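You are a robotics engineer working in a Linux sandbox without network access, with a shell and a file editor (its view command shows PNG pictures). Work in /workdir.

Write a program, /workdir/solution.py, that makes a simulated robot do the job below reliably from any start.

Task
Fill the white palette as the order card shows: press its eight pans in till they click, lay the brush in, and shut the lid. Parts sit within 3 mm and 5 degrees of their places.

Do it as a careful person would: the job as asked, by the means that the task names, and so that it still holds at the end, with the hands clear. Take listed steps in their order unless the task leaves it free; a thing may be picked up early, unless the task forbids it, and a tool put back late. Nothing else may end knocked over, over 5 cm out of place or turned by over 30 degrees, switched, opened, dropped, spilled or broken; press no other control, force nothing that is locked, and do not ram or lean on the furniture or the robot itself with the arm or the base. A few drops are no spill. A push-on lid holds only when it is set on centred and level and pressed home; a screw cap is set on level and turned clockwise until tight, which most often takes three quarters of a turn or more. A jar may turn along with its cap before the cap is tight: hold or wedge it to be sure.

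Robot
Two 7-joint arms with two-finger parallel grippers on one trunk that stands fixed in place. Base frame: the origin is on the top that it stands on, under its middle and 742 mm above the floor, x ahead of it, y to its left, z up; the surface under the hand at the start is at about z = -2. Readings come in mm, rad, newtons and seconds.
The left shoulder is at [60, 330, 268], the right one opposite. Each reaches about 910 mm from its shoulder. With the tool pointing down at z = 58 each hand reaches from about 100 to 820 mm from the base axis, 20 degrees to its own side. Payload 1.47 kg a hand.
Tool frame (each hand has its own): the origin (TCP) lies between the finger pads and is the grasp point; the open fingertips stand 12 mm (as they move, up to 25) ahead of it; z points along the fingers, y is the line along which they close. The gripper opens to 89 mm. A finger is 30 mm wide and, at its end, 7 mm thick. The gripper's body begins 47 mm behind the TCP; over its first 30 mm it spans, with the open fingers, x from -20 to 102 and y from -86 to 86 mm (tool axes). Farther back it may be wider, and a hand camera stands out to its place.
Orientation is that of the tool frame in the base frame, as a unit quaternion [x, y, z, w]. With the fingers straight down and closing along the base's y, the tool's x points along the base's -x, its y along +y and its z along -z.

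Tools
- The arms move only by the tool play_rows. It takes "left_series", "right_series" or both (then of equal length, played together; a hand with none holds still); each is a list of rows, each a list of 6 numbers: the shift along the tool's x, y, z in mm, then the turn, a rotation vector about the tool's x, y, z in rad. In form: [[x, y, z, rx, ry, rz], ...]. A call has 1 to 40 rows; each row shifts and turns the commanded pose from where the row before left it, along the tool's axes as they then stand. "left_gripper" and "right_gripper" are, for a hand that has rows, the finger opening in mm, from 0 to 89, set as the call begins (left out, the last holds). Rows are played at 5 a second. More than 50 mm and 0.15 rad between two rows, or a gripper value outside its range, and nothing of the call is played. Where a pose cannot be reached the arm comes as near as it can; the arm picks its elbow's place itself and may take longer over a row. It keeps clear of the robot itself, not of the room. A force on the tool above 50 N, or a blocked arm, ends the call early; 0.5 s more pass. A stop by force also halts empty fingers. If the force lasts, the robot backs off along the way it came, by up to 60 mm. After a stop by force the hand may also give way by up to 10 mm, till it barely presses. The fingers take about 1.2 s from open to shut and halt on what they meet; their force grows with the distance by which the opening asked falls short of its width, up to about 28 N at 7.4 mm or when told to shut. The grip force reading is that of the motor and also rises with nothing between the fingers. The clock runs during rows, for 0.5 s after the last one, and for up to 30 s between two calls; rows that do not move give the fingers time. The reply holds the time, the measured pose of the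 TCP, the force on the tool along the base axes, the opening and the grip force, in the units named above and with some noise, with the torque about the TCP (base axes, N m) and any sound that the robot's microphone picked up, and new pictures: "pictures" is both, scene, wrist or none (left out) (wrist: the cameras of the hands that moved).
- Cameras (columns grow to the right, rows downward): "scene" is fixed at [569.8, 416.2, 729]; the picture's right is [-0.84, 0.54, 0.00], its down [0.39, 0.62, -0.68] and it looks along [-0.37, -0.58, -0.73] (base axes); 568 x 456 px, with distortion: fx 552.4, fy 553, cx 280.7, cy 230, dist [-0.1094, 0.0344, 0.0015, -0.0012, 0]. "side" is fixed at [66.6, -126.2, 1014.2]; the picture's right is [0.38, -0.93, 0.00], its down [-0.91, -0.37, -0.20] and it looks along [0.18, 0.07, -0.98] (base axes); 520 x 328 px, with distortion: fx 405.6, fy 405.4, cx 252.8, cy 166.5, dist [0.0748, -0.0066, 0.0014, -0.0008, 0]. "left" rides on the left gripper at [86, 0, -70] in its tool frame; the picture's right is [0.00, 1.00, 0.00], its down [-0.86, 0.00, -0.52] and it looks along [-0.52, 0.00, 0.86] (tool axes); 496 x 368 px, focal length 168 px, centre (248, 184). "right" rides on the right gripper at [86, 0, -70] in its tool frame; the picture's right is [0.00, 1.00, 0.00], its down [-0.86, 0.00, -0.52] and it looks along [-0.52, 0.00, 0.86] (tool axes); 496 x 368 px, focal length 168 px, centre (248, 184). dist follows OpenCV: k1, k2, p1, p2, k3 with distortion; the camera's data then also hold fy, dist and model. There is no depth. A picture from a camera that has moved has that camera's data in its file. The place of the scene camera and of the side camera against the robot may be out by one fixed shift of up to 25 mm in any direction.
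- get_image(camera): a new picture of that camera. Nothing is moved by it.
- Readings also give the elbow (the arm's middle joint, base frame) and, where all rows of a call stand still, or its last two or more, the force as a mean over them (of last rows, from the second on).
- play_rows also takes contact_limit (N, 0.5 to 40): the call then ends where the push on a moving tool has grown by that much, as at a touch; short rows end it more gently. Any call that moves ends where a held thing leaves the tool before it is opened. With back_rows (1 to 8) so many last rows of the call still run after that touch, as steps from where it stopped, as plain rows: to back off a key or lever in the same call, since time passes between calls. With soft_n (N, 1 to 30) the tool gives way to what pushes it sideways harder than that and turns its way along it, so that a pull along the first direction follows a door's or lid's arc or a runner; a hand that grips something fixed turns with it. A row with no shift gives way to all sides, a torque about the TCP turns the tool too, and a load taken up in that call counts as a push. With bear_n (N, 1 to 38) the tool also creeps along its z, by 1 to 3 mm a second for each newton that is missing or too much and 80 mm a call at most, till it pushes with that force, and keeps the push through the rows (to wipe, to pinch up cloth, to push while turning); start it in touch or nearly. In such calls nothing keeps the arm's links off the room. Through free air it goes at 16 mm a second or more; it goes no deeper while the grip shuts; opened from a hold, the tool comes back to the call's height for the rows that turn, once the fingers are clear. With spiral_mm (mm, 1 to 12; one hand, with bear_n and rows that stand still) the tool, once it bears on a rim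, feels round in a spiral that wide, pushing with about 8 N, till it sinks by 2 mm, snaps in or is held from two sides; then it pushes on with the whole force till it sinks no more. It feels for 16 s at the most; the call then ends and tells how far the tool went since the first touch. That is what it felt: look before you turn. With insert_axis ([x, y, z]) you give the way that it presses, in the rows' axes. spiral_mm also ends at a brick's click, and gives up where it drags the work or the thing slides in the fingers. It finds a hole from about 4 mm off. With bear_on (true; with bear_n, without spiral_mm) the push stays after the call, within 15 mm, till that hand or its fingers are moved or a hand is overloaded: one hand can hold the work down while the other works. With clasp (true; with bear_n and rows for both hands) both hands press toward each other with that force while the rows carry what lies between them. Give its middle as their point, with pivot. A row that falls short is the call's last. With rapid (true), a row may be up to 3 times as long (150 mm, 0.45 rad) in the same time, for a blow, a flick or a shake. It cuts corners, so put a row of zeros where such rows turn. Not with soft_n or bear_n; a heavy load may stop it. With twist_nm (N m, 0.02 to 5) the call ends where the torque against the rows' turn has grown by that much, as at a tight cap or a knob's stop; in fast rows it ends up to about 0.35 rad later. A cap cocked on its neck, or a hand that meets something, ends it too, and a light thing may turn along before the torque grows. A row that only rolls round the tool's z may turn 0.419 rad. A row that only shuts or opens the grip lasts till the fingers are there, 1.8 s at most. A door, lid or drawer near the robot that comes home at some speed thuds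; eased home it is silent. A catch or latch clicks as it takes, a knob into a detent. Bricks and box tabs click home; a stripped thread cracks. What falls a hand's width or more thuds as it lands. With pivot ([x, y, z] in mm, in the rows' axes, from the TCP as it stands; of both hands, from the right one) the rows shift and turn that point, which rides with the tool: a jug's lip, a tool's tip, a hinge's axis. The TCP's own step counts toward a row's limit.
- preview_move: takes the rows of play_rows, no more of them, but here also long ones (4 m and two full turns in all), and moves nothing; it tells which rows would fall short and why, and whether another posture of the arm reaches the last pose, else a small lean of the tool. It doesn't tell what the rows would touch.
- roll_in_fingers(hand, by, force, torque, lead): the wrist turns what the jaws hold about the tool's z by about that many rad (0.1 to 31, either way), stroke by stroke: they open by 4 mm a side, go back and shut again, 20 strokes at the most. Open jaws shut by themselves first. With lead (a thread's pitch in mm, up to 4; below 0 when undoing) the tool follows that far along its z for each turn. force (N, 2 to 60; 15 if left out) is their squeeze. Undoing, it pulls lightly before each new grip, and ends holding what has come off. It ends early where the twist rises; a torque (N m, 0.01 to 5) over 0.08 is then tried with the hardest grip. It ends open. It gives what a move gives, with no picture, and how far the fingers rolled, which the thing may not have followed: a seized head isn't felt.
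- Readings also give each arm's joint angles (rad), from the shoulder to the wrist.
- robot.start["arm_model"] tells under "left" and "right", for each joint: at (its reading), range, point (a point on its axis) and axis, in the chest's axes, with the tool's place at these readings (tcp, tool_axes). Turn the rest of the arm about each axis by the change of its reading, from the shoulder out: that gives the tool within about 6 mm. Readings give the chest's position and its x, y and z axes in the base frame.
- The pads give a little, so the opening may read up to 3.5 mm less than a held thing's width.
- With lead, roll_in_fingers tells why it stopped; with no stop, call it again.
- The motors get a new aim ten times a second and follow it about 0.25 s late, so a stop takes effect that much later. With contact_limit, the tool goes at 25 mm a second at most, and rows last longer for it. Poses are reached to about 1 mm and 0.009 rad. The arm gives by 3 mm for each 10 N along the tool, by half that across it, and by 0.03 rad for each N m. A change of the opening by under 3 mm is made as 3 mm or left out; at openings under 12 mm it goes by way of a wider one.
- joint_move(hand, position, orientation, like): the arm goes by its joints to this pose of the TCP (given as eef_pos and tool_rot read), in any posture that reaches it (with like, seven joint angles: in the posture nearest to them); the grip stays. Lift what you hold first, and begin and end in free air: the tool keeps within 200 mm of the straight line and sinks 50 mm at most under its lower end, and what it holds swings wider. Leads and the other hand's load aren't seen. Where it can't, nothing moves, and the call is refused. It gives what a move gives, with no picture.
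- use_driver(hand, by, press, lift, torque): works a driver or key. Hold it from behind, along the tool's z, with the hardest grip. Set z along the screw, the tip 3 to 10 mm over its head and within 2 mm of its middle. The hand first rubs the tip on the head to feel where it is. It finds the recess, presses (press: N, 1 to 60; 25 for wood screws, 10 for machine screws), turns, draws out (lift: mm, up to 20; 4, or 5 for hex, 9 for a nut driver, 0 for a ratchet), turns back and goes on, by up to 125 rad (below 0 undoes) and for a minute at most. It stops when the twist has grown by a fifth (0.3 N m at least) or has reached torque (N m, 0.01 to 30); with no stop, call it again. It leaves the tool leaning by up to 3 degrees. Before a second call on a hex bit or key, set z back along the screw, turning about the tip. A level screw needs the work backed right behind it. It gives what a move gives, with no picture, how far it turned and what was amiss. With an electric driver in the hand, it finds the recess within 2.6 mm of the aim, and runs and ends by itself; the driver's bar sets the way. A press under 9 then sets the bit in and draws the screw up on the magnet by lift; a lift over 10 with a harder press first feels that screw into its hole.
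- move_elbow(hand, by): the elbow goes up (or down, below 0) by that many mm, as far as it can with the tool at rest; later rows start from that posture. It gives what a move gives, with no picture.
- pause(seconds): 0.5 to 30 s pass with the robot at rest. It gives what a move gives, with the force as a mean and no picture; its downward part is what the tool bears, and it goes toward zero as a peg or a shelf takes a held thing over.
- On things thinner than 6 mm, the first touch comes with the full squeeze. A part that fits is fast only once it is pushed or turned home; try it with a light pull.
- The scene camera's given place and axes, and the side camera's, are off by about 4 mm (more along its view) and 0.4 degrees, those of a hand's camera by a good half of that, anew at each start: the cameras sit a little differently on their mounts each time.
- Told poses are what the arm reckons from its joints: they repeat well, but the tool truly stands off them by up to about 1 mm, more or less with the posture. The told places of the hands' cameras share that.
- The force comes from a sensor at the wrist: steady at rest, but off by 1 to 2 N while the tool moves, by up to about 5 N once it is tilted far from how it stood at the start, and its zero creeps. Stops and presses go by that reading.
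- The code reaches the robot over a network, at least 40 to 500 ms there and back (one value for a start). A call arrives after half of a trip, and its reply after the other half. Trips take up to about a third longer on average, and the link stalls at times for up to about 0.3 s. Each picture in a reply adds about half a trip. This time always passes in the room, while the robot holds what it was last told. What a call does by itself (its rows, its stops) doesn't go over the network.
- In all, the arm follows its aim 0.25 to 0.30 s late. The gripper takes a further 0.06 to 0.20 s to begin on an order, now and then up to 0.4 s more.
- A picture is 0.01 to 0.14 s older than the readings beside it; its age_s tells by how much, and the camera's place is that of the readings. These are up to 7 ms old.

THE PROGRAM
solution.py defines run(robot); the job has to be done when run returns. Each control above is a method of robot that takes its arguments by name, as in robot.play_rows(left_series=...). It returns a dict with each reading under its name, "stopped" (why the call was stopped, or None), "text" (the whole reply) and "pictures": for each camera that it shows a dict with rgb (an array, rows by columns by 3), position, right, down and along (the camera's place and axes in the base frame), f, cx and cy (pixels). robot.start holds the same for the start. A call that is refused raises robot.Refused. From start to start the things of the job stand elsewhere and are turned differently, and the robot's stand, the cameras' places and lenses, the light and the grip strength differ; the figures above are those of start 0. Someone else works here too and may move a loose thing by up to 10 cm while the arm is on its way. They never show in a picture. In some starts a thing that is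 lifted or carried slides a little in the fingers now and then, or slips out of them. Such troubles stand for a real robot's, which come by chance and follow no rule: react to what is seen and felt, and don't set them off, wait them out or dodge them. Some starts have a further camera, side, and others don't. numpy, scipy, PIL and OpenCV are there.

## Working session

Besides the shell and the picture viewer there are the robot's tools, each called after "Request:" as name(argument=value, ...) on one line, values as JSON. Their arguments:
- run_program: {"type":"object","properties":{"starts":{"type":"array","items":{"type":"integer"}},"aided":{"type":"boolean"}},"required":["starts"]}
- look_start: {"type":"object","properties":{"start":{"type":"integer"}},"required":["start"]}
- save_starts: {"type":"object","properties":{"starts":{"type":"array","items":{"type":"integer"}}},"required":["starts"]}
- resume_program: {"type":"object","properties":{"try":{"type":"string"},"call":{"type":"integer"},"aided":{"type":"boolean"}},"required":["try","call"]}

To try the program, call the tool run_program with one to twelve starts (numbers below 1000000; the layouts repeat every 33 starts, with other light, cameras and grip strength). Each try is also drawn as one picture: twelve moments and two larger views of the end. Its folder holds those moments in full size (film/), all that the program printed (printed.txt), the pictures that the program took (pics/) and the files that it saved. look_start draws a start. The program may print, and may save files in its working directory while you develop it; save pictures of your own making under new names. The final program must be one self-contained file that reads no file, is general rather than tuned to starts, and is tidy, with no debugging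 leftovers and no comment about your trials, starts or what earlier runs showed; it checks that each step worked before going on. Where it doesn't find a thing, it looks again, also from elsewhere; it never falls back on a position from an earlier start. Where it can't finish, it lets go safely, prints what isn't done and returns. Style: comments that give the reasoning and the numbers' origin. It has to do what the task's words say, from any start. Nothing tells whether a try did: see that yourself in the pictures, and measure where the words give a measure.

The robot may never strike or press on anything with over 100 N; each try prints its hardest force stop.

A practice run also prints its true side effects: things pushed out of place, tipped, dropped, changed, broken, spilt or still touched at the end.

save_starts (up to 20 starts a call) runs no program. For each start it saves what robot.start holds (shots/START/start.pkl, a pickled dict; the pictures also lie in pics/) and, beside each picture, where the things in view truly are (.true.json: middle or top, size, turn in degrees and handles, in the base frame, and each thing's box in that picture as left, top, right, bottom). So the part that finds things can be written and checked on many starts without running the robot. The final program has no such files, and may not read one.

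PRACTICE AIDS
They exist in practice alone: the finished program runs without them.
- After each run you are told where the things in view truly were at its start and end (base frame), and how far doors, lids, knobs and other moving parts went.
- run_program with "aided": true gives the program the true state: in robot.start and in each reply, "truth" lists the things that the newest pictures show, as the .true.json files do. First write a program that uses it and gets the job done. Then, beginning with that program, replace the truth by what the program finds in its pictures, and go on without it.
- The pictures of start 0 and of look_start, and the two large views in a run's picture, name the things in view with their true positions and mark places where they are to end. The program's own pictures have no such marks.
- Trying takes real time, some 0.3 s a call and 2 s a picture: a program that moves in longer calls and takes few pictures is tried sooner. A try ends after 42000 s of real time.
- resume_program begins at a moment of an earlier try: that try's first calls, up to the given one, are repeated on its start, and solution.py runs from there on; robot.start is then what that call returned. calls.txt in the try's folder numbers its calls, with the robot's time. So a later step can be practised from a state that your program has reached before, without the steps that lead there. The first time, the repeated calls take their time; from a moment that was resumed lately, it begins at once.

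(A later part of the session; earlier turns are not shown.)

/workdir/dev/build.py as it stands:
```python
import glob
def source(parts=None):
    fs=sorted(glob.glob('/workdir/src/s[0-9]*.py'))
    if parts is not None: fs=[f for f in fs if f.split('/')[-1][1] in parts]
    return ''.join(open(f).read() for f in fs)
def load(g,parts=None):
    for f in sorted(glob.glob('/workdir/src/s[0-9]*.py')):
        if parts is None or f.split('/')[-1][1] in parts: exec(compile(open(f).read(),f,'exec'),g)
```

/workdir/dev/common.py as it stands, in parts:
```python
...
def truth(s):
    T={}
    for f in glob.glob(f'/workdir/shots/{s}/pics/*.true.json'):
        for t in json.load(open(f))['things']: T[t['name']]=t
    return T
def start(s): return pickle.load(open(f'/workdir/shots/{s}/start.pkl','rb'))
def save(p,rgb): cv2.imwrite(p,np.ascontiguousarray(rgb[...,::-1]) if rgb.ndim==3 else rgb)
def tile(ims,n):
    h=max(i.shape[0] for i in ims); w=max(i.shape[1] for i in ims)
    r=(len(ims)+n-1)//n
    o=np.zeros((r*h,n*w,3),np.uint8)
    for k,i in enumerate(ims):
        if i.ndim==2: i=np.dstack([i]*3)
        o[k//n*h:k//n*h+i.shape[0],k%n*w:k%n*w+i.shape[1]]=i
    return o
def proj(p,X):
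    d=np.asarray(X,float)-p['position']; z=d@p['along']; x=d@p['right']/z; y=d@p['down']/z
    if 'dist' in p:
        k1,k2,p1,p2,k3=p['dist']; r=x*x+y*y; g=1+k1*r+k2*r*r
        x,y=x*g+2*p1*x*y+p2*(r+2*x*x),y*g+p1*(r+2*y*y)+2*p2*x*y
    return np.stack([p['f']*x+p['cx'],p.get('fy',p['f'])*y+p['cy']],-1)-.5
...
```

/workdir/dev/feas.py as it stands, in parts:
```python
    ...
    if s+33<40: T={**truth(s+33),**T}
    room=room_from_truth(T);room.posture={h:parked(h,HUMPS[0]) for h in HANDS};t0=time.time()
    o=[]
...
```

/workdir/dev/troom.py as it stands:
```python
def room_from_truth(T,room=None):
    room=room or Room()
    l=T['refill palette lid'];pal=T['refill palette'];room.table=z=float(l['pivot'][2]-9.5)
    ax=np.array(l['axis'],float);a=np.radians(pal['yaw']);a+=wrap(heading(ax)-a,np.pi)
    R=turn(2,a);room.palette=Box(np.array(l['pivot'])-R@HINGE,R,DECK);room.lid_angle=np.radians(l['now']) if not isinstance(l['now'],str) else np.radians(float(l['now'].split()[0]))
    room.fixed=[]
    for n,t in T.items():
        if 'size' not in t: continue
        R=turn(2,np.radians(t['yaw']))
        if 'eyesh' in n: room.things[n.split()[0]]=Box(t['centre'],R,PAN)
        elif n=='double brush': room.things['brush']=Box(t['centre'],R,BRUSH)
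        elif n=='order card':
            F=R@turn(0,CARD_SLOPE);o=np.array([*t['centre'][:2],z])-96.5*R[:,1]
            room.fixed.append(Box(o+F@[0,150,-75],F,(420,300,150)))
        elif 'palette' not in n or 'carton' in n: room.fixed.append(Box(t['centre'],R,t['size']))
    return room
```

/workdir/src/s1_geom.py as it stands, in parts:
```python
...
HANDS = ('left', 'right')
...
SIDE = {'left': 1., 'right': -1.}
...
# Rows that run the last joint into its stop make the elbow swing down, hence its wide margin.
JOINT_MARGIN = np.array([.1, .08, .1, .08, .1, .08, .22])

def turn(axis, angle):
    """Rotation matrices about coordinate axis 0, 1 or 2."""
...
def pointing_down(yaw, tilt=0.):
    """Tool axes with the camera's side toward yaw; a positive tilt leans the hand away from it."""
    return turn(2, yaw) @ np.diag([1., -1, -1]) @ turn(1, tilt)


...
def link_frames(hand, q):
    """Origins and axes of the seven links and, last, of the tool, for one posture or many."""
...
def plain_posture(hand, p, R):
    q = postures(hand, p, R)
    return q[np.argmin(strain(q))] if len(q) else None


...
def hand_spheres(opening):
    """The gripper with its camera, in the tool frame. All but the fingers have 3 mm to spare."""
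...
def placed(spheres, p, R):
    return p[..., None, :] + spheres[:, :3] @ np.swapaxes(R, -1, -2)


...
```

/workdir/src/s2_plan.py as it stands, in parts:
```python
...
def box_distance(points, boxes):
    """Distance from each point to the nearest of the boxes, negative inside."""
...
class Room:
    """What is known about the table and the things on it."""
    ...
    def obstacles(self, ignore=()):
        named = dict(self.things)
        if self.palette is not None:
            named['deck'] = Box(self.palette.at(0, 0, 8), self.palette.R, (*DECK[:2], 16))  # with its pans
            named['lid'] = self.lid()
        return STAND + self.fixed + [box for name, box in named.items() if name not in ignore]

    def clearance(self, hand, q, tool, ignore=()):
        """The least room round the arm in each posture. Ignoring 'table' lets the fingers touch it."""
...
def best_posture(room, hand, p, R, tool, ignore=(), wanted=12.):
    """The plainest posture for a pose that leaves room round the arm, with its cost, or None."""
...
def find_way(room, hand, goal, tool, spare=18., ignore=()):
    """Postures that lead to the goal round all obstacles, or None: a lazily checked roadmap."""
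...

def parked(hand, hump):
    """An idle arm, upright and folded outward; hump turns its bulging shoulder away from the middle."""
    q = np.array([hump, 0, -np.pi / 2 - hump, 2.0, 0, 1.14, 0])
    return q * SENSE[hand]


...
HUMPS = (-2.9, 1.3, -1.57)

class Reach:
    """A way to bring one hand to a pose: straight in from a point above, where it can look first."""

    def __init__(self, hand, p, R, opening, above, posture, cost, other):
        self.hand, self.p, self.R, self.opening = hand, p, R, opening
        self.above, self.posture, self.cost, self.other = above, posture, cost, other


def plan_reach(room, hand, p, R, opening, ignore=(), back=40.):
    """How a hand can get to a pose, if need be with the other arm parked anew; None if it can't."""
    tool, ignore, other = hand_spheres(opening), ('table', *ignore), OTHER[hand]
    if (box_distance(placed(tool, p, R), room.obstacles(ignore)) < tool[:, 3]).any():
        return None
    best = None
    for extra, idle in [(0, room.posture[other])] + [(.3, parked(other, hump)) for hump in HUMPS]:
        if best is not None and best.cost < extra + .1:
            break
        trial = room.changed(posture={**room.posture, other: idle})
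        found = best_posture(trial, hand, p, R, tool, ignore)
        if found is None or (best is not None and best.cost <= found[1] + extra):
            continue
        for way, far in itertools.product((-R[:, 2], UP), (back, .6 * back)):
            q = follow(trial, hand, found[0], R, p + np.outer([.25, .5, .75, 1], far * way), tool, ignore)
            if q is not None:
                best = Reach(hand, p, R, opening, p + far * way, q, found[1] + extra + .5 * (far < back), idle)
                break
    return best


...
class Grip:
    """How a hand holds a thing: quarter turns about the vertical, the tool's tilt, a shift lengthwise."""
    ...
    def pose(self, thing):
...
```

```bash
cd /workdir/src && python3 - <<'E'
s=open('s2_plan.py').read()
a=s.index("def parked(");b=s.index("class Reach")
s=s[:a]+'''# Postures of an idle arm, upright and folded outward. Its shoulder bulges by 124 mm on one side,
# which these turn outward, backward or forward, out of the working arm's way.
PARKS = [np.array([hump, 0, -np.pi / 2 - hump, 2., 0, np.pi - 2, 0]) for hump in (-2.9, 1.3, -1.57)]


'''+s[b:]
s=s.replace("[(.3, parked(other, hump)) for hump in HUMPS]","[(.3, park) for park in PARKS]")
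open('s2_plan.py','w').write(s)
E
cd ../dev; sed -i 's/parked(h,HUMPS\[0\])/PARKS[0]/; /^print(truth(0)/d' feas.py; python3 feas.py
```

```text
0 lLrR lLrR lLrR lLrR lLrR lLrR lLrR lL lLrR | pink  r q0 t-0.62 s0 c2.0; purple plain 1.2; 0.8s
1 lLrR lLrR lLrR lLrR lLrR lLrR lLrR lLrR lLrR | pink  r q0 t-0.45 s0 c1.5; orange plain 2.2; 0.6s
2 lLrR lLrR lLrR lLrR lLrR lLrR lLrR lLrR lLrR | white lid80 l q1 t-0.62 s0 c2.5; purple lid100 l q0 t0.25 s0 c0.8; black  l q0 t0.80 s0 c2.5; 2.1s
3 lLrR lLrR lLrR lLrR lLrR lLrR lLrR lLrR lLrR | brown  l q3 t-0.45 s0 c1.1; 0.6s
4 lLrR lLrR lLrR lLrR lLrR lLrR lLrR lLrR lLrR | teal  l q2 t-0.25 s0 c1.5; purple plain 3.0; 0.6s
5 lLrR lLrR lLrR lLrR lL lLrR lLrR lLrR lLrR | brush plain 2.8; orange lid100 r q1 t-0.25 s0 c1.0; black  l q3 t0.80 s0 c2.0; 0.9s
6 lLrR lLrR lLrR lLrR lLrR lLrR lLrR lLrR lLrR | pink lid100 r q0 t-0.25 s0 c0.6; gold  r q1 t-0.25 s0 c0.5; black plain 1.3; 0.9s
7 --- lr l lL lLrR lLrR lLrR lLrR lLR | white plain 1.8; orange  l q3 t0.00 s0 c0.0; 1.3s
8 lLrR lLrR lLrR lLrR lLrR lLrR lL lL lLrR | teal  r q1 t-0.25 s0 c0.6; purple  l q2 t-0.25 s0 c1.7; 0.7s
9 rR lrR lLrR lLrR lLrR lLrR lLrR lLrR lLrR | brush  l q2 t0.65 s0 c1.5; gold  l q0 t-0.25 s0 c0.5; 4.2s
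10 lr lLrR lLrR lLrR lLrR lLrR lLrR lLrR lLrR | gold  l q1 t0.00 s0 c0.0; brown  l q3 t-0.45 s0 c1.0; black  r q3 t0.00 s0 c0.0; 1.6s
11 lLrR lLrR lLrR lLrR lLrR lLrR lLrR lLrR lLrR | white  l q3 t-0.45 s0 c1.1; pink plain 3.0; black plain 2.8; 0.8s
12 lLrR lLrR lLrR lLrR lLrR lLrR lLrR lLrR lLrR | white  l q3 t0.00 s0 c0.1; gold plain 1.3; orange lid100 l q1 t-0.25 s0 c1.7; 0.8s
13 lLrR lLrR lLrR lLrR lLrR lLrR lLrR lL lLrR | brown  r q1 t-0.25 s0 c0.7; black lid100 r q3 t-0.25 s0 c0.5; 1.0s
14 lLrR lLrR lLrR lLrR lLrR lLrR lLrR lLrR lLrR | brush  r q0 t-0.25 s0 c0.5; gold  l q3 t0.00 s0 c0.3; brown  l q1 t-0.25 s0 c0.5; purple plain 1.7; black plain 1.8; 1.8s
15 lLrR lLrR lLrR lLrR lLrR lLrR lLrR lLrR lLrR | 0.6s
16 lLrR lLrR lLrR lLrR lLrR lLrR lLrR lLrR lLrR | white  r q2 t-0.45 s0 c1.1; 0.7s
17 lLrR lLrR lLrR lLrR lLrR lLrR lLrR lLrR lLrR | teal lid60 r q3 t0.00 s0 c0.6; brown  l q0 t-0.45 s0 c1.6; purple  l q3 t-0.25 s0 c0.6; 2.7s
18 --- --- lLrR lLrR lLrR lLrR lLrR lLrR lLrR | white  r q2 t-0.25 s0 c0.5; purple  r q2 t-0.45 s0 c1.1; 0.7s
19 rR lLrR lLrR lLrR lLrR lLrR lLrR lLrR lLrR | gold plain 3.0; 0.6s
20 lLrR lLrR lLrR lLrR lLrR lLrR LrR rR lLrR | white lid45 r q3 t0.65 s0 c2.8; pink  l q3 t-0.25 s0 c0.5; purple  l q2 t0.65 s0 c1.6; black lid45 l q0 t0.65 s0 c4.3; 3.6s
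21 lr lr lLrR lLrR lLrR lLrR lLrR lLrR lLrR | gold  r q1 t0.00 s0 c0.5; orange  r q3 t-0.25 s0 c0.8; black  l q2 t0.25 s0 c0.6; 0.7s
22 lLrR lLrR lLrR lLrR lLrR lLrR lLrR lLrR lLrR | pink plain 2.6; orange  l q1 t0.25 s0 c0.5; teal  r q1 t0.80 s0 c2.2; brown  r q2 t-0.25 s0 c1.9; black lid80 r q0 t-0.25 s0 c1.6; 1.7s
23 lLrR lLrR lLrR lLrR lLrR lLrR lLrR lLrR lLrR | 0.5s
24 lr lLrR lLrR lLrR lLrR lLrR lLrR lLrR lLrR | brown  l q3 t0.00 s0 c0.3; black  l q3 t-0.25 s0 c0.5; 0.9s
25 lLrR lLrR lLrR lLrR lLrR lLrR lLrR lLrR lLrR | pink plain 5.0; brown  l q2 t0.25 s0 c0.5; purple  l q3 t-0.45 s0 c1.0; 0.8s
26 lLrR lLrR lLrR lLrR lLrR lLrR lLrR lLrR lLrR | white  l q1 t0.65 s0 c1.6; black  l q2 t-0.25 s0 c0.5; 1.4s
27 lLrR lLrR lLrR lLrR lLrR lLrR lLrR lLrR lLrR | orange plain 2.4; brown  r q3 t-0.25 s0 c0.5; black  l q3 t-0.25 s0 c0.5; 0.8s
28 lLrR lLrR lLrR lLrR lLrR lLrR lLrR lLrR lLrR | purple lid100 r q2 t0.80 s0 c1.7; black plain 2.9; 0.7s
29 lLrR lLrR lLrR lLrR lLrR lLrR lLrR lLrR lLrR | white  l q3 t0.00 s0 c0.0; orange  l q1 t-0.25 s0 c0.5; brown lid100 l q2 t-0.25 s0 c1.1; 1.4s
30 lLrR lLrR lLrR lLrR lLrR lLrR lLrR lLrR lLrR | gold  r q1 t-0.25 s0 c0.8; black  r q1 t-0.45 s0 c1.6; 0.6s
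31 lLrR lLrR lLrR lLrR lLrR lLrR lLrR lLrR lLrR | white  l q0 t-0.25 s0 c0.5; orange plain 1.3; brown  r q1 t0.65 s0 c1.8; purple  r q0 t0.80 s0 c2.1; black  r q0 t-0.25 s0 c0.6; 0.8s
32 lLrR lLrR lLrR lLrR lLrR lLrR lLrR lLrR lLrR | orange lid45 r q2 t-0.62 s0 c3.1; teal  l q3 t-0.45 s0 c1.0; brown plain 2.8; 2.1s
```

```bash
cd /workdir/dev && cat >> common.py <<'E'
def fixcam(s,c='scene'):
    from scipy.optimize import least_squares
    p=start(s)['pictures'][c]
    T=[t for t in json.load(open(f'/workdir/shots/{s}/pics/000_{c}.true.json'))['things'] if 'eyesh' in t['name'] and 'box' in t]
    P=np.array([t['centre'] for t in T]);B=np.array([t['box'] for t in T]);B=(B[:,:2]+B[:,2:])/2-.5
    p['position']=p['position']-least_squares(lambda e:np.r_[(proj(p,P+e)-B).ravel(),e/30],[0,0,0],loss='soft_l1').x
    return p
def boxedges(b):
    import itertools
    C=np.array(list(itertools.product((-.5,.5),repeat=3)))
    return [(b.at(*C[i]*b.size),b.at(*C[j]*b.size)) for i in range(8) for j in range(i) if abs(C[i]-C[j]).sum()==1]
E
cat > /tmp/a.py <<'E'
import sys; sys.path.insert(0,'/workdir/dev')
from common import *
import build,time; build.load(globals(),'012'); exec(open('troom.py').read())
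np.set_printoptions(precision=2,suppress=True,linewidth=200)
for s,i in((7,0),(7,2),(18,0),(18,1),(9,0),(19,0),(20,7)):
    room=room_from_truth(truth(s));room.posture={h:PARKS[0] for h in HANDS}
    th=Box(room.palette.at(WELL_U[i],WELL_V,11),room.palette.R,PAN)
    for k in(0,2):
        p,R=Grip(k).pose(th);tool=hand_spheres(41);ob=room.obstacles(('deck',))
        D=np.array([box_distance(placed(tool,p,R),[b])-tool[:,3] for b in ob]);a,b=np.unravel_index(D.argmin(),D.shape)
        print(s,i,k,p,D.min().round(1),a,tool[b],[None if (q:=plain_posture(h,p,R)) is None else (q.round(1),room.clearance(h,q,tool,('deck','table'))) for h in HANDS])
L=[]
for s in range(40):
    p=start(s)['pictures']['scene'];X=np.array([0,0,90]);px=proj(p,X)
    if 40<px[0]<p['rgb'].shape[1]-40 and 40<px[1]<p['rgb'].shape[0]-40: L.append((-p['f']/((X-p['position'])@p['along']),s))
ims=[]
for k,s in sorted(L)[:8]:
    p=fixcam(s);z=1.5/-k;c=proj(p,X)
    M=np.array([[z,0,200-z*c[0]],[0,z,200-z*c[1]]]);im=cv2.warpAffine(p['rgb'],M,(400,400),flags=cv2.INTER_CUBIC)
    im=(255*(im/255.)**.5).astype(np.uint8);P=lambda X:tuple((M@[*proj(p,X),1]).astype(int))
    for b in STAND[2:4]:
        for e in boxedges(b): cv2.line(im,P(e[0]),P(e[1]),(255,0,0))
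    for r,zz in((57,0),(57,52),(48,103)):
        for a in np.linspace(0,6.28,60): cv2.circle(im,P([r*np.cos(a),r*np.sin(a),zz]),1,(0,255,0),-1)
    ims.append(im)
save('/workdir/tmp/a.png',tile(ims,4))
E
python3 /tmp/a.py
```

```text
7 0 0 [ 79.23 -86.79  29.22] -6.4 2 [-42.   0. -95.  26.] [(array([ 1.5,  0.2,  0. ,  2.4, -0. ,  0.5,  0.4]), array([-6.42])), (array([ 1.5, -0.3,  0. ,  3. ,  0. ,  0.4,  2.7]), array([-6.42]))]
7 0 2 [ 79.23 -86.79  29.22] -37.8 2 [ 92.   0. -82.  29.] [(array([ 1.5,  0.2,  0. ,  2.4, -0. ,  0.5, -2.8]), array([-37.78])), (array([ 1.5, -0.3,  0. ,  3. ,  0. ,  0.4, -0.5]), array([-37.78]))]
7 2 0 [  97.96 -130.98   29.22] 37.6 22 [ -8.   -27.     9.08   7.5 ] [(array([ 1.5,  0.3,  0. ,  2.3, -0. ,  0.5,  0.3]), array([37.61])), (array([ 0.5, -1. ,  1.3,  3.1,  1.3,  1. ,  1.8]), array([-44.79]))]
7 2 2 [  97.96 -130.98   29.22] -11.7 2 [ 92.   0. -82.  29.] [(array([ 1.5,  0.3,  0. ,  2.3, -0. ,  0.5, -2.8]), array([-11.72])), (array([ 2.2, -1. , -1.3,  3.1, -1.3,  1. ,  0.2]), array([-11.72]))]
18 0 0 [81.58 88.99 33.22] -7.8 2 [  0.    50.25 -68.    20.  ] [(array([ 1.5, -0.3, -0. ,  3. , -0. ,  0.4,  1.2]), array([-7.78])), (array([ 1.5,  0.2, -0. ,  2.4,  0. ,  0.5,  1.8]), array([-7.78]))]
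18 0 2 [81.58 88.99 33.22] -7.8 2 [  0.   -50.25 -68.    20.  ] [(array([ 1.5, -0.3, -0. ,  3. , -0. ,  0.4, -2. ]), array([-7.78])), (array([ 1.5,  0.2, -0. ,  2.4,  0. ,  0.5, -1.3]), array([-7.78]))]
18 1 0 [104.4   81.54  33.22] -1.6 2 [  0.    50.25 -68.    20.  ] [(array([ 1.4, -0.3, -0. ,  3. , -0. ,  0.4,  1.1]), array([-1.56])), (array([ 1.5,  0.2, -0. ,  2.5,  0. ,  0.5,  1.8]), array([-1.56]))]
18 1 2 [104.4   81.54  33.22] -1.6 2 [  0.   -50.25 -68.    20.  ] [(array([ 1.4, -0.3, -0. ,  3. , -0. ,  0.4, -2.1]), array([-1.56])), (array([ 1.5,  0.2, -0. ,  2.5,  0. ,  0.5, -1.4]), array([-1.56]))]
9 0 0 [237.87 257.3   31.22] 37.6 22 [ -8.   -27.     9.08   7.5 ] [(array([ 2.2, -1.3, -1.5,  2.9,  1.7, -1.3, -2.4]), array([37.61])), (array([ 1.3,  0.7, -0. ,  1.6,  0. ,  0.8,  2.5]), array([37.61]))]
9 0 2 [237.87 257.3   31.22] 37.6 22 [-8.   27.    9.08  7.5 ] [(array([ 2.2, -1.3, -1.5,  2.9,  1.7, -1.3,  0.7]), array([37.61])), (array([ 1.3,  0.7, -0. ,  1.6,  0. ,  0.8, -0.6]), array([37.61]))]
19 0 0 [250.78 293.37  31.22] 37.6 21 [ -8.   -27.     9.08   7.5 ] [(array([-1.6, -1.3,  1.5,  2.9, -1.7, -1.3,  0.1]), array([24.3])), (array([ 1.4,  0.9, -0.2,  1.4,  0.2,  0.9,  2.8]), array([37.61]))]
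19 0 2 [250.78 293.37  31.22] 37.6 21 [ 8.   27.    9.08  7.5 ] [(array([ 2. , -1.3, -1.5,  2.9,  1.7, -1.3,  0.2]), array([37.61])), (array([ 1.3,  0.9, -0. ,  1.4,  0. ,  0.9, -0.2]), array([37.61]))]
20 7 0 [219.69 224.89  33.22] 37.6 21 [  8.   -27.     9.08   7.5 ] [(array([ 2.4, -1.3, -1.5,  2.9,  1.7, -1.3,  0.7]), array([37.61])), (array([ 1.3,  0.6, -0. ,  1.8,  0. ,  0.8, -0.4]), array([37.61]))]
20 7 2 [219.69 224.89  33.22] 37.6 21 [-8.   27.    9.08  7.5 ] [(array([ 2.4, -1.3, -1.5,  2.9,  1.7, -1.3, -2.5]), array([37.61])), (array([ 1.3,  0.6, -0. ,  1.8,  0. ,  0.8,  2.8]), array([37.61]))]
```

View /workdir/tmp/a.png

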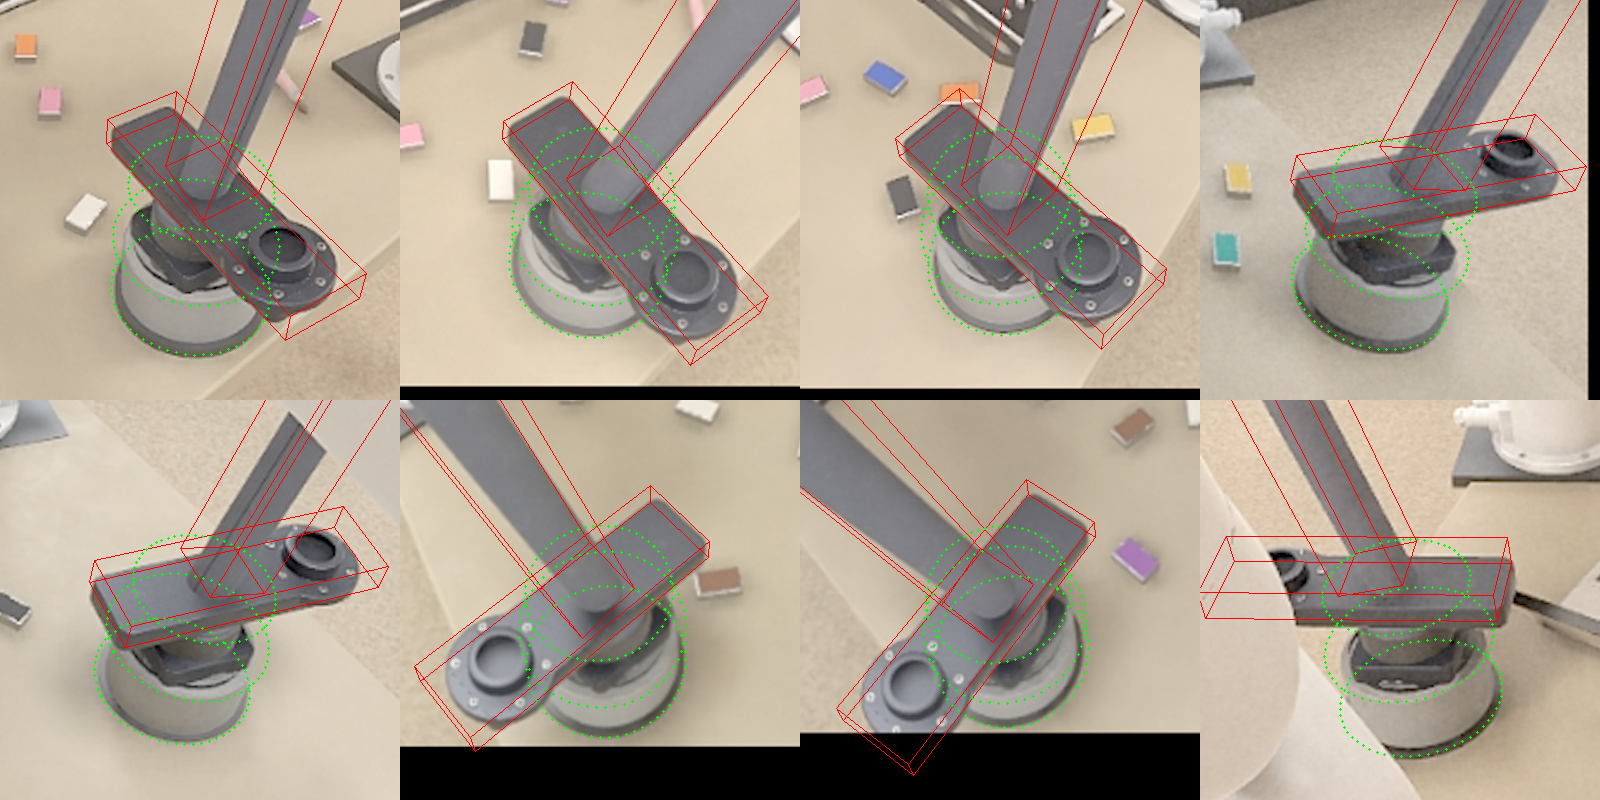

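```bash
cd /workdir; df -h . | tail -1; du -sh runs/*; ls runs/005_start0 runs/005_start0/pics runs/005_start0/film; head -30 runs/005_start0/calls.txt | cut -c1-200; cat runs/005_start0/pics/$(ls runs/005_start0/pics | grep -v true | grep json | tail -1); nproc; python3 -c "import cv2,scipy;print(cv2.__version__,scipy.__version__)"
```

```text
/dev/vda        252G  1.9G   80G   3% /
21M	runs/003_start0
23M	runs/004_start0
18M	runs/005_start0
15M	runs/006_start0
6.8M	runs/007_start0
13M	runs/008_start0
runs/005_start0:
calls.txt
film
film.png
pics
printed.txt
shots.pkl
solution.py

runs/005_start0/film:
00_0s.png
01_6s.png
02_12s.png
03_24s.png
04_29s.png
05_35s.png
06_40s.png
07_45s.png
08_51s.png
09_63s.png
10_81s.png
11_86s.png

runs/005_start0/pics:
000_left.json
000_left.png
000_right.json
000_right.png
000_scene.json
000_scene.png
000_side.json
000_side.png
005_right.json
005_right.png
008_right.json
008_right.png
011_right.json
011_right.png
013_right.json
013_right.png
020_right.json
020_right.png
023_right.json
023_right.png
035_right.json
035_right.png
039_right.json
039_right.png
045_right.json
045_right.png
048_right.json
048_right.png
050_right.json
050_right.png
053_right.json
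053_right.png
060_right.json
060_right.png
063_right.json
063_right.png
066_right.json
066_right.png
069_right.json
069_right.png
1 2.7 s joint_move
2 5.8 s joint_move
3 7.8 s play_rows
4 8.0 s get_image
5 9.1 s play_rows
6 10.3 s play_rows
7 10.6 s get_image
8 12.2 s play_rows
9 12.5 s get_image
10 14.0 s play_rows
11 14.2 s get_image
12 16.1 s joint_move
13 17.2 s play_rows
14 18.4 s play_rows
15 19.6 s play_rows
16 20.7 s play_rows
17 21.0 s get_image
18 23.5 s play_rows
19 23.8 s get_image
20 25.3 s play_rows
21 26.7 s play_rows
22 28.0 s play_rows
23 29.4 s play_rows
24 30.8 s play_rows
25 32.1 s play_rows
26 33.5 s play_rows
27 34.9 s play_rows
28 36.3 s play_rows
29 36.6 s get_image
30 37.7 s play_rows
{"position": [408.3, -199.8, 127.1], "right": [0.0575, -0.9984, -0.0035], "down": [-0.8578, -0.0513, 0.5113], "along": [-0.5107, -0.0264, -0.8594], "f": 167.5, "cx": 248.0, "cy": 184.0, "age_s": 0.03}2
4.12.0 1.16.1
```

```bash
cd /workdir/dev; python3 - <<'E'
from common import *
for s in range(0,40): d=start(s);print(s,np.round(d['pictures']['scene']['position']),d['chest position'],end='; ')
for s in range(3): print(truth(s)['refill palette lid']['pivot'],truth(s+33)['refill palette lid']['pivot'])
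E
```

```text
0 [570. 416. 729.] [0.0, -0.0, 268.0]; 1 [ 593. -880.  725.] [0.1, 0.0, 268.0]; 2 [ 386. -758.  611.] [-0.0, -0.1, 267.9]; 3 [ 387. -521.  686.] [0.0, 0.0, 268.0]; 4 [410. 466. 610.] [-0.1, -0.1, 267.8]; 5 [-44. 267. 767.] [0.0, 0.0, 268.1]; 6 [  355. -1309.  1120.] [0.1, -0.1, 268.0]; 7 [ 285. -838.  639.] [0.1, -0.0, 268.0]; 8 [ 500. 1034. 1029.] [0.0, -0.0, 267.9]; 9 [ 387. -609.  612.] [0.0, 0.1, 268.0]; 10 [709. 368. 740.] [0.2, -0.0, 268.0]; 11 [-218. -569. 1186.] [-0.0, -0.1, 268.2]; 12 [  298. -1085.   924.] [0.0, 0.0, 268.0]; 13 [700. 639. 732.] [0.1, 0.1, 268.1]; 14 [381. 444. 734.] [0.1, 0.0, 267.9]; 15 [ 338. -782.  963.] [-0.1, -0.1, 268.0]; 16 [-393.  314.  610.] [0.2, -0.1, 268.1]; 17 [ -79. -224.  870.] [-0.1, -0.3, 267.8]; 18 [-393. -564. 1086.] [-0.3, 0.2, 268.0]; 19 [ 447. 1025.  717.] [-0.0, -0.0, 268.0]; 20 [-938. 1131. 1155.] [-0.1, -0.1, 267.9]; 21 [-853. 1048. 1106.] [0.1, -0.0, 267.8]; 22 [-198. -296.  834.] [0.0, -0.0, 268.0]; 23 [ 582. -540.  596.] [0.2, -0.2, 268.1]; 24 [499. 778. 862.] [0.1, 0.1, 268.0]; 25 [-213. -238.  840.] [-0.0, -0.0, 268.1]; 26 [ 234. -600.  623.] [-0.0, 0.0, 268.2]; 27 [-156. -234.  838.] [0.1, 0.0, 268.0]; 28 [-336. -565. 1062.] [-0.1, 0.1, 268.1]; 29 [ 518. 1023. 1230.] [0.0, -0.1, 268.1]; 30 [-213.  217.  808.] [0.1, 0.2, 268.0]; 31 [ 710. -819.  778.] [-0.1, -0.1, 267.9]; 32 [ 590. -802.  767.] [0.1, -0.1, 268.2]; 33 [608. 446. 690.] [0.2, -0.2, 268.1]; 34 [  435. -1288.   848.] [-0.1, 0.2, 268.1]; 35 [-266.  303.  767.] [0.2, -0.0, 268.0]; 36 [-219. -310.  778.] [0.2, 0.2, 268.0]; 37 [-160.  255.  807.] [-0.1, 0.0, 268.1]; 38 [-253.  217.  707.] [0.0, -0.1, 268.0]; 39 [ 484. -676.  616.] [-0.2, -0.0, 267.9]; [292.0, -275.0, 8.0] [292.0, -275.0, 2.0]
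[341.0, -147.0, 3.0] [341.0, -147.0, 5.0]
[260.0, -26.0, 0.0] [260.0, -26.0, 8.0]
```

```bash
cd /workdir/src && sed -i 's/JOINT_MARGIN = np.array(\[.1, .08, .1, .08, .1, .08, .22\])/JOINT_MARGIN = np.array([.1, .08, .1, .03, .1, .08, .22])/' s1_geom.py && cat > s3_arms.py <<'E'


# =============================================================================================
# Moving the arms
# =============================================================================================
class Setback(Exception):
    """A step didn't work out; the job takes a new look and tries again."""


def rows_through(start, poses):
    """The rows of play_rows that lead from one pose through the others."""
    rows = []
    for (p0, R0), (p1, R1) in zip([start] + poses, poses):
        rows.append(np.r_[(p1 - p0) @ R0, Rotation.from_matrix(R0.T @ R1).as_rotvec()].tolist())
    return rows


class Arms:
    """The robot's controls in terms of poses in the base frame."""

    def __init__(self, robot, room):
        self.robot, self.room = robot, room
        self.note(robot.start)
        # Rows count from the commanded pose, which differs from the measured one under load.
        self.aim = {hand: self.pose(hand) for hand in HANDS}

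    def note(self, reply):
        self.reading = reply
        self.room.posture = {hand: np.array(reply[f'{hand}_joint angles']) for hand in HANDS}
        return reply

    def pose(self, hand):
        return (np.array(self.reading[f'{hand}_eef_pos']),
                Rotation.from_quat(self.reading[f'{hand}_tool_rot']).as_matrix())

    def opening(self, hand):
        return self.reading[f'{hand}_gripper_width']

    def force(self, hand):
        return np.array(self.reading[f'{hand}_ft_force'])

    def play(self, hand, poses, opening=None, **options):
        """One row to each pose. A stop that wasn't asked for is a setback."""
        if opening is not None:
            options[f'{hand}_gripper'] = float(opening)
        for first in range(0, len(poses), 40):
            part = poses[first:first + 40]
            rows = rows_through(self.aim[hand], part)
            reply = self.note(self.robot.play_rows(**{f'{hand}_series': rows}, **options))
            if not reply['stopped']:
                self.aim[hand] = part[-1]
            elif 'as much as was asked' in reply['stopped']:
                start, (end, R) = self.aim[hand][0], part[-1]
                way = (end - start) / np.linalg.norm(end - start)
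                self.aim[hand] = start + way * ((self.pose(hand)[0] - start) @ way), R
                break
            else:
                self.aim[hand] = self.pose(hand)
                raise Setback(reply['stopped'])
        return reply

    def move(self, hand, p, R=None, step=25., rest=0, **options):
        """Straight to a pose, then some rows at rest."""
        p0, R0 = self.aim[hand]
        spin = np.zeros(3) if R is None else Rotation.from_matrix(R0.T @ R).as_rotvec()
        count = int(max(np.linalg.norm(p - p0) / step, np.linalg.norm(spin) / .13)) + 1
        shares = np.r_[np.arange(1, count + 1) / count, np.ones(rest)]
        poses = [(p0 + (p - p0) * s, R0 @ Rotation.from_rotvec(spin * s).as_matrix()) for s in shares]
        return self.play(hand, poses, **options)

    def shift(self, hand, by, **options):
        return self.move(hand, self.aim[hand][0] + by, **options)

    def touch(self, hand, by, limit=3., step=1.5):
        """Feel along a line; True at a touch. The limit lies above the 2 N that motion alone reads."""
        return bool(self.shift(hand, by, step=step, contact_limit=limit)['stopped'])

    def set_opening(self, hand, opening):
        self.play(hand, [self.aim[hand]], opening)
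        return self.opening(hand)

    def swing(self, hand, q):
        """To a posture by the joints; False if the robot refuses."""
        p, R = link_frames(hand, q)[-1]
        try:
            reply = self.robot.joint_move(hand=hand, position=p.tolist(), like=q.tolist(),
                                          orientation=Rotation.from_matrix(R).as_quat().tolist())
        except self.robot.Refused:
            return False
        self.note(reply)
        self.aim[hand] = self.pose(hand) if reply['stopped'] else (p, R)
        if reply['stopped']:
            raise Setback(reply['stopped'])
        return True

    def can_play(self, hand, poses):
        reply = self.robot.preview_move(**{f'{hand}_series': rows_through(self.aim[hand], poses)})
        return 'would fall short' not in reply['text']

    def glide(self, hand, q):
        """To a posture by rows, which go more gently than a swing; False if they would fall short."""
        p, R = link_frames(hand, np.linspace(self.room.posture[hand], q, 200))[-1]
        turned = Rotation.from_matrix(R[:-1].transpose(0, 2, 1) @ R[1:]).magnitude()
        rows = np.cumsum(np.maximum(np.linalg.norm(np.diff(p, axis=0), axis=1) / 32, turned / .115))
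        poses = [(p[i], R[i]) for i in [*np.flatnonzero(np.diff(rows.astype(int))) + 1, -1]]
        if not self.can_play(hand, poses[::-(len(poses) // 40 + 1)][::-1]):
            return False
        self.play(hand, poses)
        return True

    def travel(self, hand, goal, load=None, ignore=()):
        """Round the obstacles to a posture; load is the Box that the hand holds, in its frame."""
        tool = hand_spheres(self.opening(hand))
        if load is not None:
            spheres = load.spheres()
            tool = np.r_[tool, np.c_[placed(spheres, load.p, load.R), spheres[:, 3]]]
        way = find_way(self.room, hand, goal, tool, 18., ignore) or find_way(self.room, hand, goal, tool, 5., ignore)
        if way is None:
            raise Setback(f'the {hand} arm finds no free way')
        first, second = (self.swing, self.glide) if load is None else (self.glide, self.swing)
        for q in way:
            if not (first(hand, q) or second(hand, q)):
                raise Setback(f'the {hand} arm refuses its way')
            # In rows the arm picks its own elbow; where that strays from the plan, set it right.
            if np.linalg.norm(link_frames(hand, q)[3][0] - link_frames(hand, self.room.posture[hand])[3][0]) > 80:
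                self.swing(hand, q)
E
cd ../dev && cat > tap.py <<'E'


# ---- development tap
import pickle, time as _time, sys as _sys
np.set_printoptions(precision=2, suppress=True, linewidth=200)
LOG = open('log.txt', 'w')
def log(*a):
    print(*a, file=LOG, flush=True)
class Tap:
    def __init__(s, robot):
        s.robot = robot; s.start = robot.start; s.Refused = robot.Refused
        s.T = {}; s.shots = []; s.n = 0; s.last = robot.start; s.tag = ''; s.take(robot.start)
    def take(s, r):
        if 'left_eef_pos' in r: s.last = r
        for x in r.get('truth') or []: s.T[x['name']] = x
        for c, p in (r.get('pictures') or {}).items():
            p = dict(p); p.update(cam=c, n=s.n, tag=s.tag, truth=dict(s.T), seen=[x['name'] for x in r.get('truth') or []],
                                  state={k: v for k, v in s.last.items() if k.startswith(('left_', 'right_', 'time'))})
            s.shots.append(p)
    def __getattr__(s, name):
        def f(**k):
            fr = _sys._getframe(1); st = []
            while fr and fr.f_code.co_name != 'run': st.append(fr.f_code.co_name); fr = fr.f_back
            s.tag = '/'.join(x for x in st[::-1] if x not in ('play', 'move', 'shift', 'do', '<lambda>', 'picture', '<listcomp>'))
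            h = k.get('hand') or k.get('camera') or ('left' if 'left_series' in k else 'right')
            try: r = getattr(s.robot, name)(**k)
            except s.Refused as e:
                log('   REFUSED', s.tag, name, h, str(e)[:300]); raise
            s.n += 1; s.take(r)
            extra = [l[:200] if 'as much as was asked' not in l else 'TOUCH' for l in r['text'].split('\n') if not l.startswith(('time', 'left joints', 'right joints', 'left_', 'right_', 'chest', 'truth'))]
            if 'left_eef_pos' in r:
                log(s.n, '%.1f' % r['time'], s.tag[-44:], h[0], r[h + '_eef_pos'], 'F', r[h + '_ft_force'], 'w', r[h + '_gripper_width'], *extra,
                    *([np.round(r[h + '_joint angles'], 2)] if 'travel' in s.tag else []))
            else: log(s.n, s.tag[-44:], name, h[0], *(extra if 'would fall short' in r['text'] else []))
            return r
        return f
    def dump(s): pickle.dump(s.shots, open('shots.pkl', 'wb'))
E
cat > x_survey.py <<'E'
def run(robot):
    tap=Tap(robot);room=Room();arms=Arms(tap,room)
    try:
        for h in HANDS:
            p,R=arms.pose(h)
            if p[2]<320: arms.move(h,np.r_[p[:2],320],step=45)
        F=turn(2,-np.pi/2)@turn(0,CARD_SLOPE)
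        room.fixed=[Box(np.array([400,0,0])+F@[0,150,-75],F,(900,300,150)),Box((300,0,50),np.eye(3),(900,1800,130))]
        room.fixed+=[Box(p['position'],np.eye(3),(110,)*3) for c,p in robot.start['pictures'].items() if c not in HANDS]
        order=sorted(HANDS,key=lambda h:-SIDE[h]*arms.pose(h)[0][1])
        arms.travel(order[0],PARKS[0])
        for h in order[::-1]:
            s=SIDE[h]
            for x,y,z,yaw,tilt in((330,130,230,2.9,-.45),(260,146,220,-np.pi/2,0),(310,386,220,-np.pi/2,0),(260,590,220,-np.pi/2,0)):
                if tilt: yaw=-2.9
                r=best_posture(room,h,np.array([x,y*s,z*1.]),pointing_down(yaw*s,tilt),hand_spheres(89))
                if r is None: print('no view',h,x,y); continue
                arms.travel(h,r[0]); tap.get_image(camera=h)
            if h==order[1]: arms.travel(h,PARKS[0])
    except Setback as e: print('setback',e)
    tap.dump()
E
cat ../src/s[0-3]*.py tap.py x_survey.py > ../solution.py; cd /tmp; python3 - <<'E'
exec(open('/workdir/solution.py').read())
for h in HANDS:
  for yaw in(2.9,-2.9,-2.6): R=pointing_down(yaw*SIDE[h],-.45);print(R[:,2],plain_posture(h,np.array([330,130*SIDE[h],230.]),R))
E
```

```text
[ 0.42 -0.1  -0.9 ] [ 0.67 -0.79  0.07  2.83 -0.24  0.71 -2.51]
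[ 0.42  0.1  -0.9 ] [ 0.73 -0.65  0.12  2.7  -0.41  0.91 -1.84]
[ 0.37  0.22 -0.9 ] [ 0.83 -0.53  0.07  2.59 -0.47  1.07 -1.48]
[ 0.42  0.1  -0.9 ] [ 0.67 -0.79  0.07  2.83 -0.24  0.71 -2.51]
[ 0.42 -0.1  -0.9 ] [ 0.73 -0.65  0.12  2.7  -0.41  0.91 -1.84]
[ 0.37 -0.22 -0.9 ] [ 0.83 -0.53  0.07  2.59 -0.47  1.07 -1.48]
```

Request:
run_program(starts=[99,119], aided=true)

```text
start 99: the program ran to its end; ended at 32 s after 20 calls; force stops 0; side effects: none; picture: runs/009_start99/film.png
truly, at the start (base frame, mm): refill palette middle [289.0, -228.0, -2.0], turned -176.0 degrees; double brush middle [52.0, -118.0, -2.0], turned 77.0 degrees; white eyeshadow pan middle [226.0, -122.0, -3.0], turned -5.0 degrees; pink eyeshadow pan middle [88.0, -3.0, -3.0], turned 3.0 degrees; gold eyeshadow pan middle [231.0, -19.0, -3.0], turned 76.0 degrees; orange eyeshadow pan middle [134.0, -131.0, -3.0], turned 146.0 degrees; teal eyeshadow pan middle [348.0, 65.0, -3.0], turned -42.0 degrees; brown eyeshadow pan middle [172.0, -47.0, -3.0], turned 2.0 degrees; purple eyeshadow pan middle [126.0, -236.0, -3.0], turned 33.0 degrees; black eyeshadow pan middle [117.0, 221.0, -3.0], turned 49.0 degrees; order card middle [581.0, -80.0, 124.0], turned -85.0 degrees; refill palette lid middle [295.0, -309.0, 35.0], turned to 125.8 degrees (shut 0.0, open 135.0); carton of brushes middle [494.0, -601.0, 37.0], turned -84.0 degrees; green eyeshadow pan middle [257.0, -361.0, -3.0], turned -93.0 degrees; brush stand middle [223.0, -469.0, -1.0], turned -5.0 degrees; blue eyeshadow pan middle [220.0, 43.0, -3.0], turned -96.0 degrees
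truly, at the end (base frame, mm): refill palette middle [289.0, -228.0, -2.0], turned -176.0 degrees; double brush middle [52.0, -118.0, -2.0], turned 77.0 degrees; white eyeshadow pan middle [226.0, -122.0, -3.0], turned -5.0 degrees; pink eyeshadow pan middle [88.0, -3.0, -3.0], turned 3.0 degrees; gold eyeshadow pan middle [231.0, -19.0, -3.0], turned 76.0 degrees; orange eyeshadow pan middle [134.0, -131.0, -3.0], turned 146.0 degrees; teal eyeshadow pan middle [348.0, 65.0, -3.0], turned -42.0 degrees; brown eyeshadow pan middle [172.0, -47.0, -3.0], turned 2.0 degrees; purple eyeshadow pan middle [126.0, -236.0, -3.0], turned 33.0 degrees; black eyeshadow pan middle [117.0, 221.0, -3.0], turned 49.0 degrees; brush stand middle [223.0, -469.0, -1.0], turned -5.0 degrees; carton of brushes middle [494.0, -601.0, 37.0], turned -84.0 degrees; green eyeshadow pan middle [257.0, -361.0, -3.0], turned -93.0 degrees; refill palette lid middle [295.0, -309.0, 35.0], turned to 125.8 degrees (shut 0.0, open 135.0); blotter cup middle [324.0, 847.0, 37.0], turned -75.0 degrees
truly, parts that move: refill palette lid turns from 0 (shut) to 135 (open) degrees: 125.8 at the start, 125.8 to 125.8 on the way, 125.8 at the end

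start 119: the program ran to its end; ended at 27 s after 19 calls; force stops 0; side effects: none; picture: runs/009_start119/film.png
truly, at the start (base frame, mm): refill palette middle [205.0, 140.0, -4.0], turned 95.0 degrees; double brush middle [256.0, -227.0, -4.0], turned -143.0 degrees; white eyeshadow pan middle [60.0, 67.0, -5.0], turned -95.0 degrees; pink eyeshadow pan middle [177.0, 455.0, -5.0], turned 140.0 degrees; gold eyeshadow pan middle [214.0, 367.0, -5.0], turned -39.0 degrees; orange eyeshadow pan middle [387.0, 260.0, -5.0], turned 146.0 degrees; teal eyeshadow pan middle [329.0, 525.0, -5.0], turned -55.0 degrees; brown eyeshadow pan middle [346.0, 32.0, -5.0], turned 111.0 degrees; purple eyeshadow pan middle [101.0, 122.0, -5.0], turned -174.0 degrees; black eyeshadow pan middle [-21.0, 391.0, -5.0], turned -27.0 degrees; order card middle [574.0, 165.0, 123.0], turned -87.0 degrees; green eyeshadow pan middle [268.0, -4.0, -5.0], turned -81.0 degrees; carton of brushes middle [548.0, -192.0, 35.0], turned -72.0 degrees; brush stand middle [257.0, -116.0, -3.0], turned 7.0 degrees; refill palette lid middle [125.0, 132.0, 33.0], turned to 125.8 degrees (shut 0.0, open 135.0)
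truly, at the end (base frame, mm): refill palette middle [205.0, 140.0, -4.0], turned 95.0 degrees; double brush middle [256.0, -227.0, -4.0], turned -143.0 degrees; white eyeshadow pan middle [60.0, 67.0, -5.0], turned -95.0 degrees; pink eyeshadow pan middle [177.0, 455.0, -5.0], turned 140.0 degrees; gold eyeshadow pan middle [214.0, 367.0, -5.0], turned -39.0 degrees; orange eyeshadow pan middle [387.0, 260.0, -5.0], turned 146.0 degrees; teal eyeshadow pan middle [329.0, 525.0, -5.0], turned -55.0 degrees; brown eyeshadow pan middle [346.0, 32.0, -5.0], turned 111.0 degrees; purple eyeshadow pan middle [101.0, 122.0, -5.0], turned -174.0 degrees; black eyeshadow pan middle [-21.0, 391.0, -5.0], turned -27.0 degrees; carton of empty palettes middle [449.0, 713.0, 45.0], turned -87.0 degrees; blue eyeshadow pan middle [151.0, 385.0, -5.0], turned -84.0 degrees
truly, parts that move: refill palette lid turns from 0 (shut) to 135 (open) degrees: 125.8 at the start, 125.8 to 125.8 on the way, 125.8 at the end
```

```bash
cd /workdir/dev; cat ../runs/009_start99/log.txt | cut -c1-220; cat >> common.py <<'E'
def shots(d): return pickle.load(open(glob.glob(f'/workdir/runs/{d}*/shots.pkl')[0] if '_' not in d else f'/workdir/runs/{d}/shots.pkl','rb'))
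E
python3 - <<'E'
from common import *
S=[p for p in shots('009_start119') if p['n']>0]
save('../tmp/a.png',tile([p['rgb'] for p in S],4))
E
```

```text
1 1.1  l [457.5, -63.7, 318.5] F [-0.1, 0.3, -0.3] w 88.7
2 2.2  r [407.5, -443.1, 320.1] F [-0.2, -0.1, 0.3] w 88.7
3 6.0 travel/swing r [59.5, -802.2, 241.6] F [-0.2, 0.6, 0.2] w 88.7 [-2.63  0.    1.06  2.    0.    1.14 -0.  ]
4 8.4 travel/swing l [330.2, 130.1, 229.9] F [0.6, 0.4, 1.3] w 88.7 [ 0.74 -0.65  0.1   2.7  -0.42  0.91 -1.84]
5  get_image l
6 10.7 travel/swing l [260.3, 146.1, 220.2] F [0.1, -0.5, -0.1] w 88.7 [ 0.74 -0.71 -0.    2.67 -0.    1.18 -0.83]
7  get_image l
8 13.0 travel/swing l [310.0, 386.7, 219.9] F [0.1, 0.0, -0.2] w 88.7 [-0.21 -0.78 -0.02  2.7  -0.    1.21 -1.79]
9  get_image l
10 15.8 travel/swing l [260.4, 589.1, 220.0] F [0.3, -0.3, 0.2] w 88.7 [-0.86 -0.48 -0.05  2.52 -0.02  1.1  -2.47]
11  get_image l
12 19.7 travel/swing l [60.2, 801.5, 242.3] F [0.2, 0.0, 0.1] w 88.7 [-2.66 -0.    1.09  2.    0.01  1.14 -0.01]
13 24.4 travel/swing r [329.8, -129.4, 230.4] F [-0.1, 0.4, -0.6] w 88.7 [ 0.73 -0.65  0.12  2.7  -0.42  0.91 -1.84]
14  get_image r
15 26.8 travel/swing r [260.1, -146.5, 219.9] F [0.0, 0.2, 0.7] w 88.7 [ 0.74 -0.71  0.    2.67 -0.    1.18 -0.82]
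16  get_image r
17 29.0 travel/swing r [310.0, -386.7, 219.7] F [-0.2, 0.4, 0.3] w 88.7 [-0.21 -0.78 -0.01  2.7  -0.01  1.21 -1.78]
18  get_image r
19 31.8 travel/swing r [260.0, -589.7, 220.1] F [-0.3, 0.2, 0.5] w 88.7 [-0.86 -0.48 -0.05  2.52 -0.02  1.1  -2.46]
20  get_image r
```

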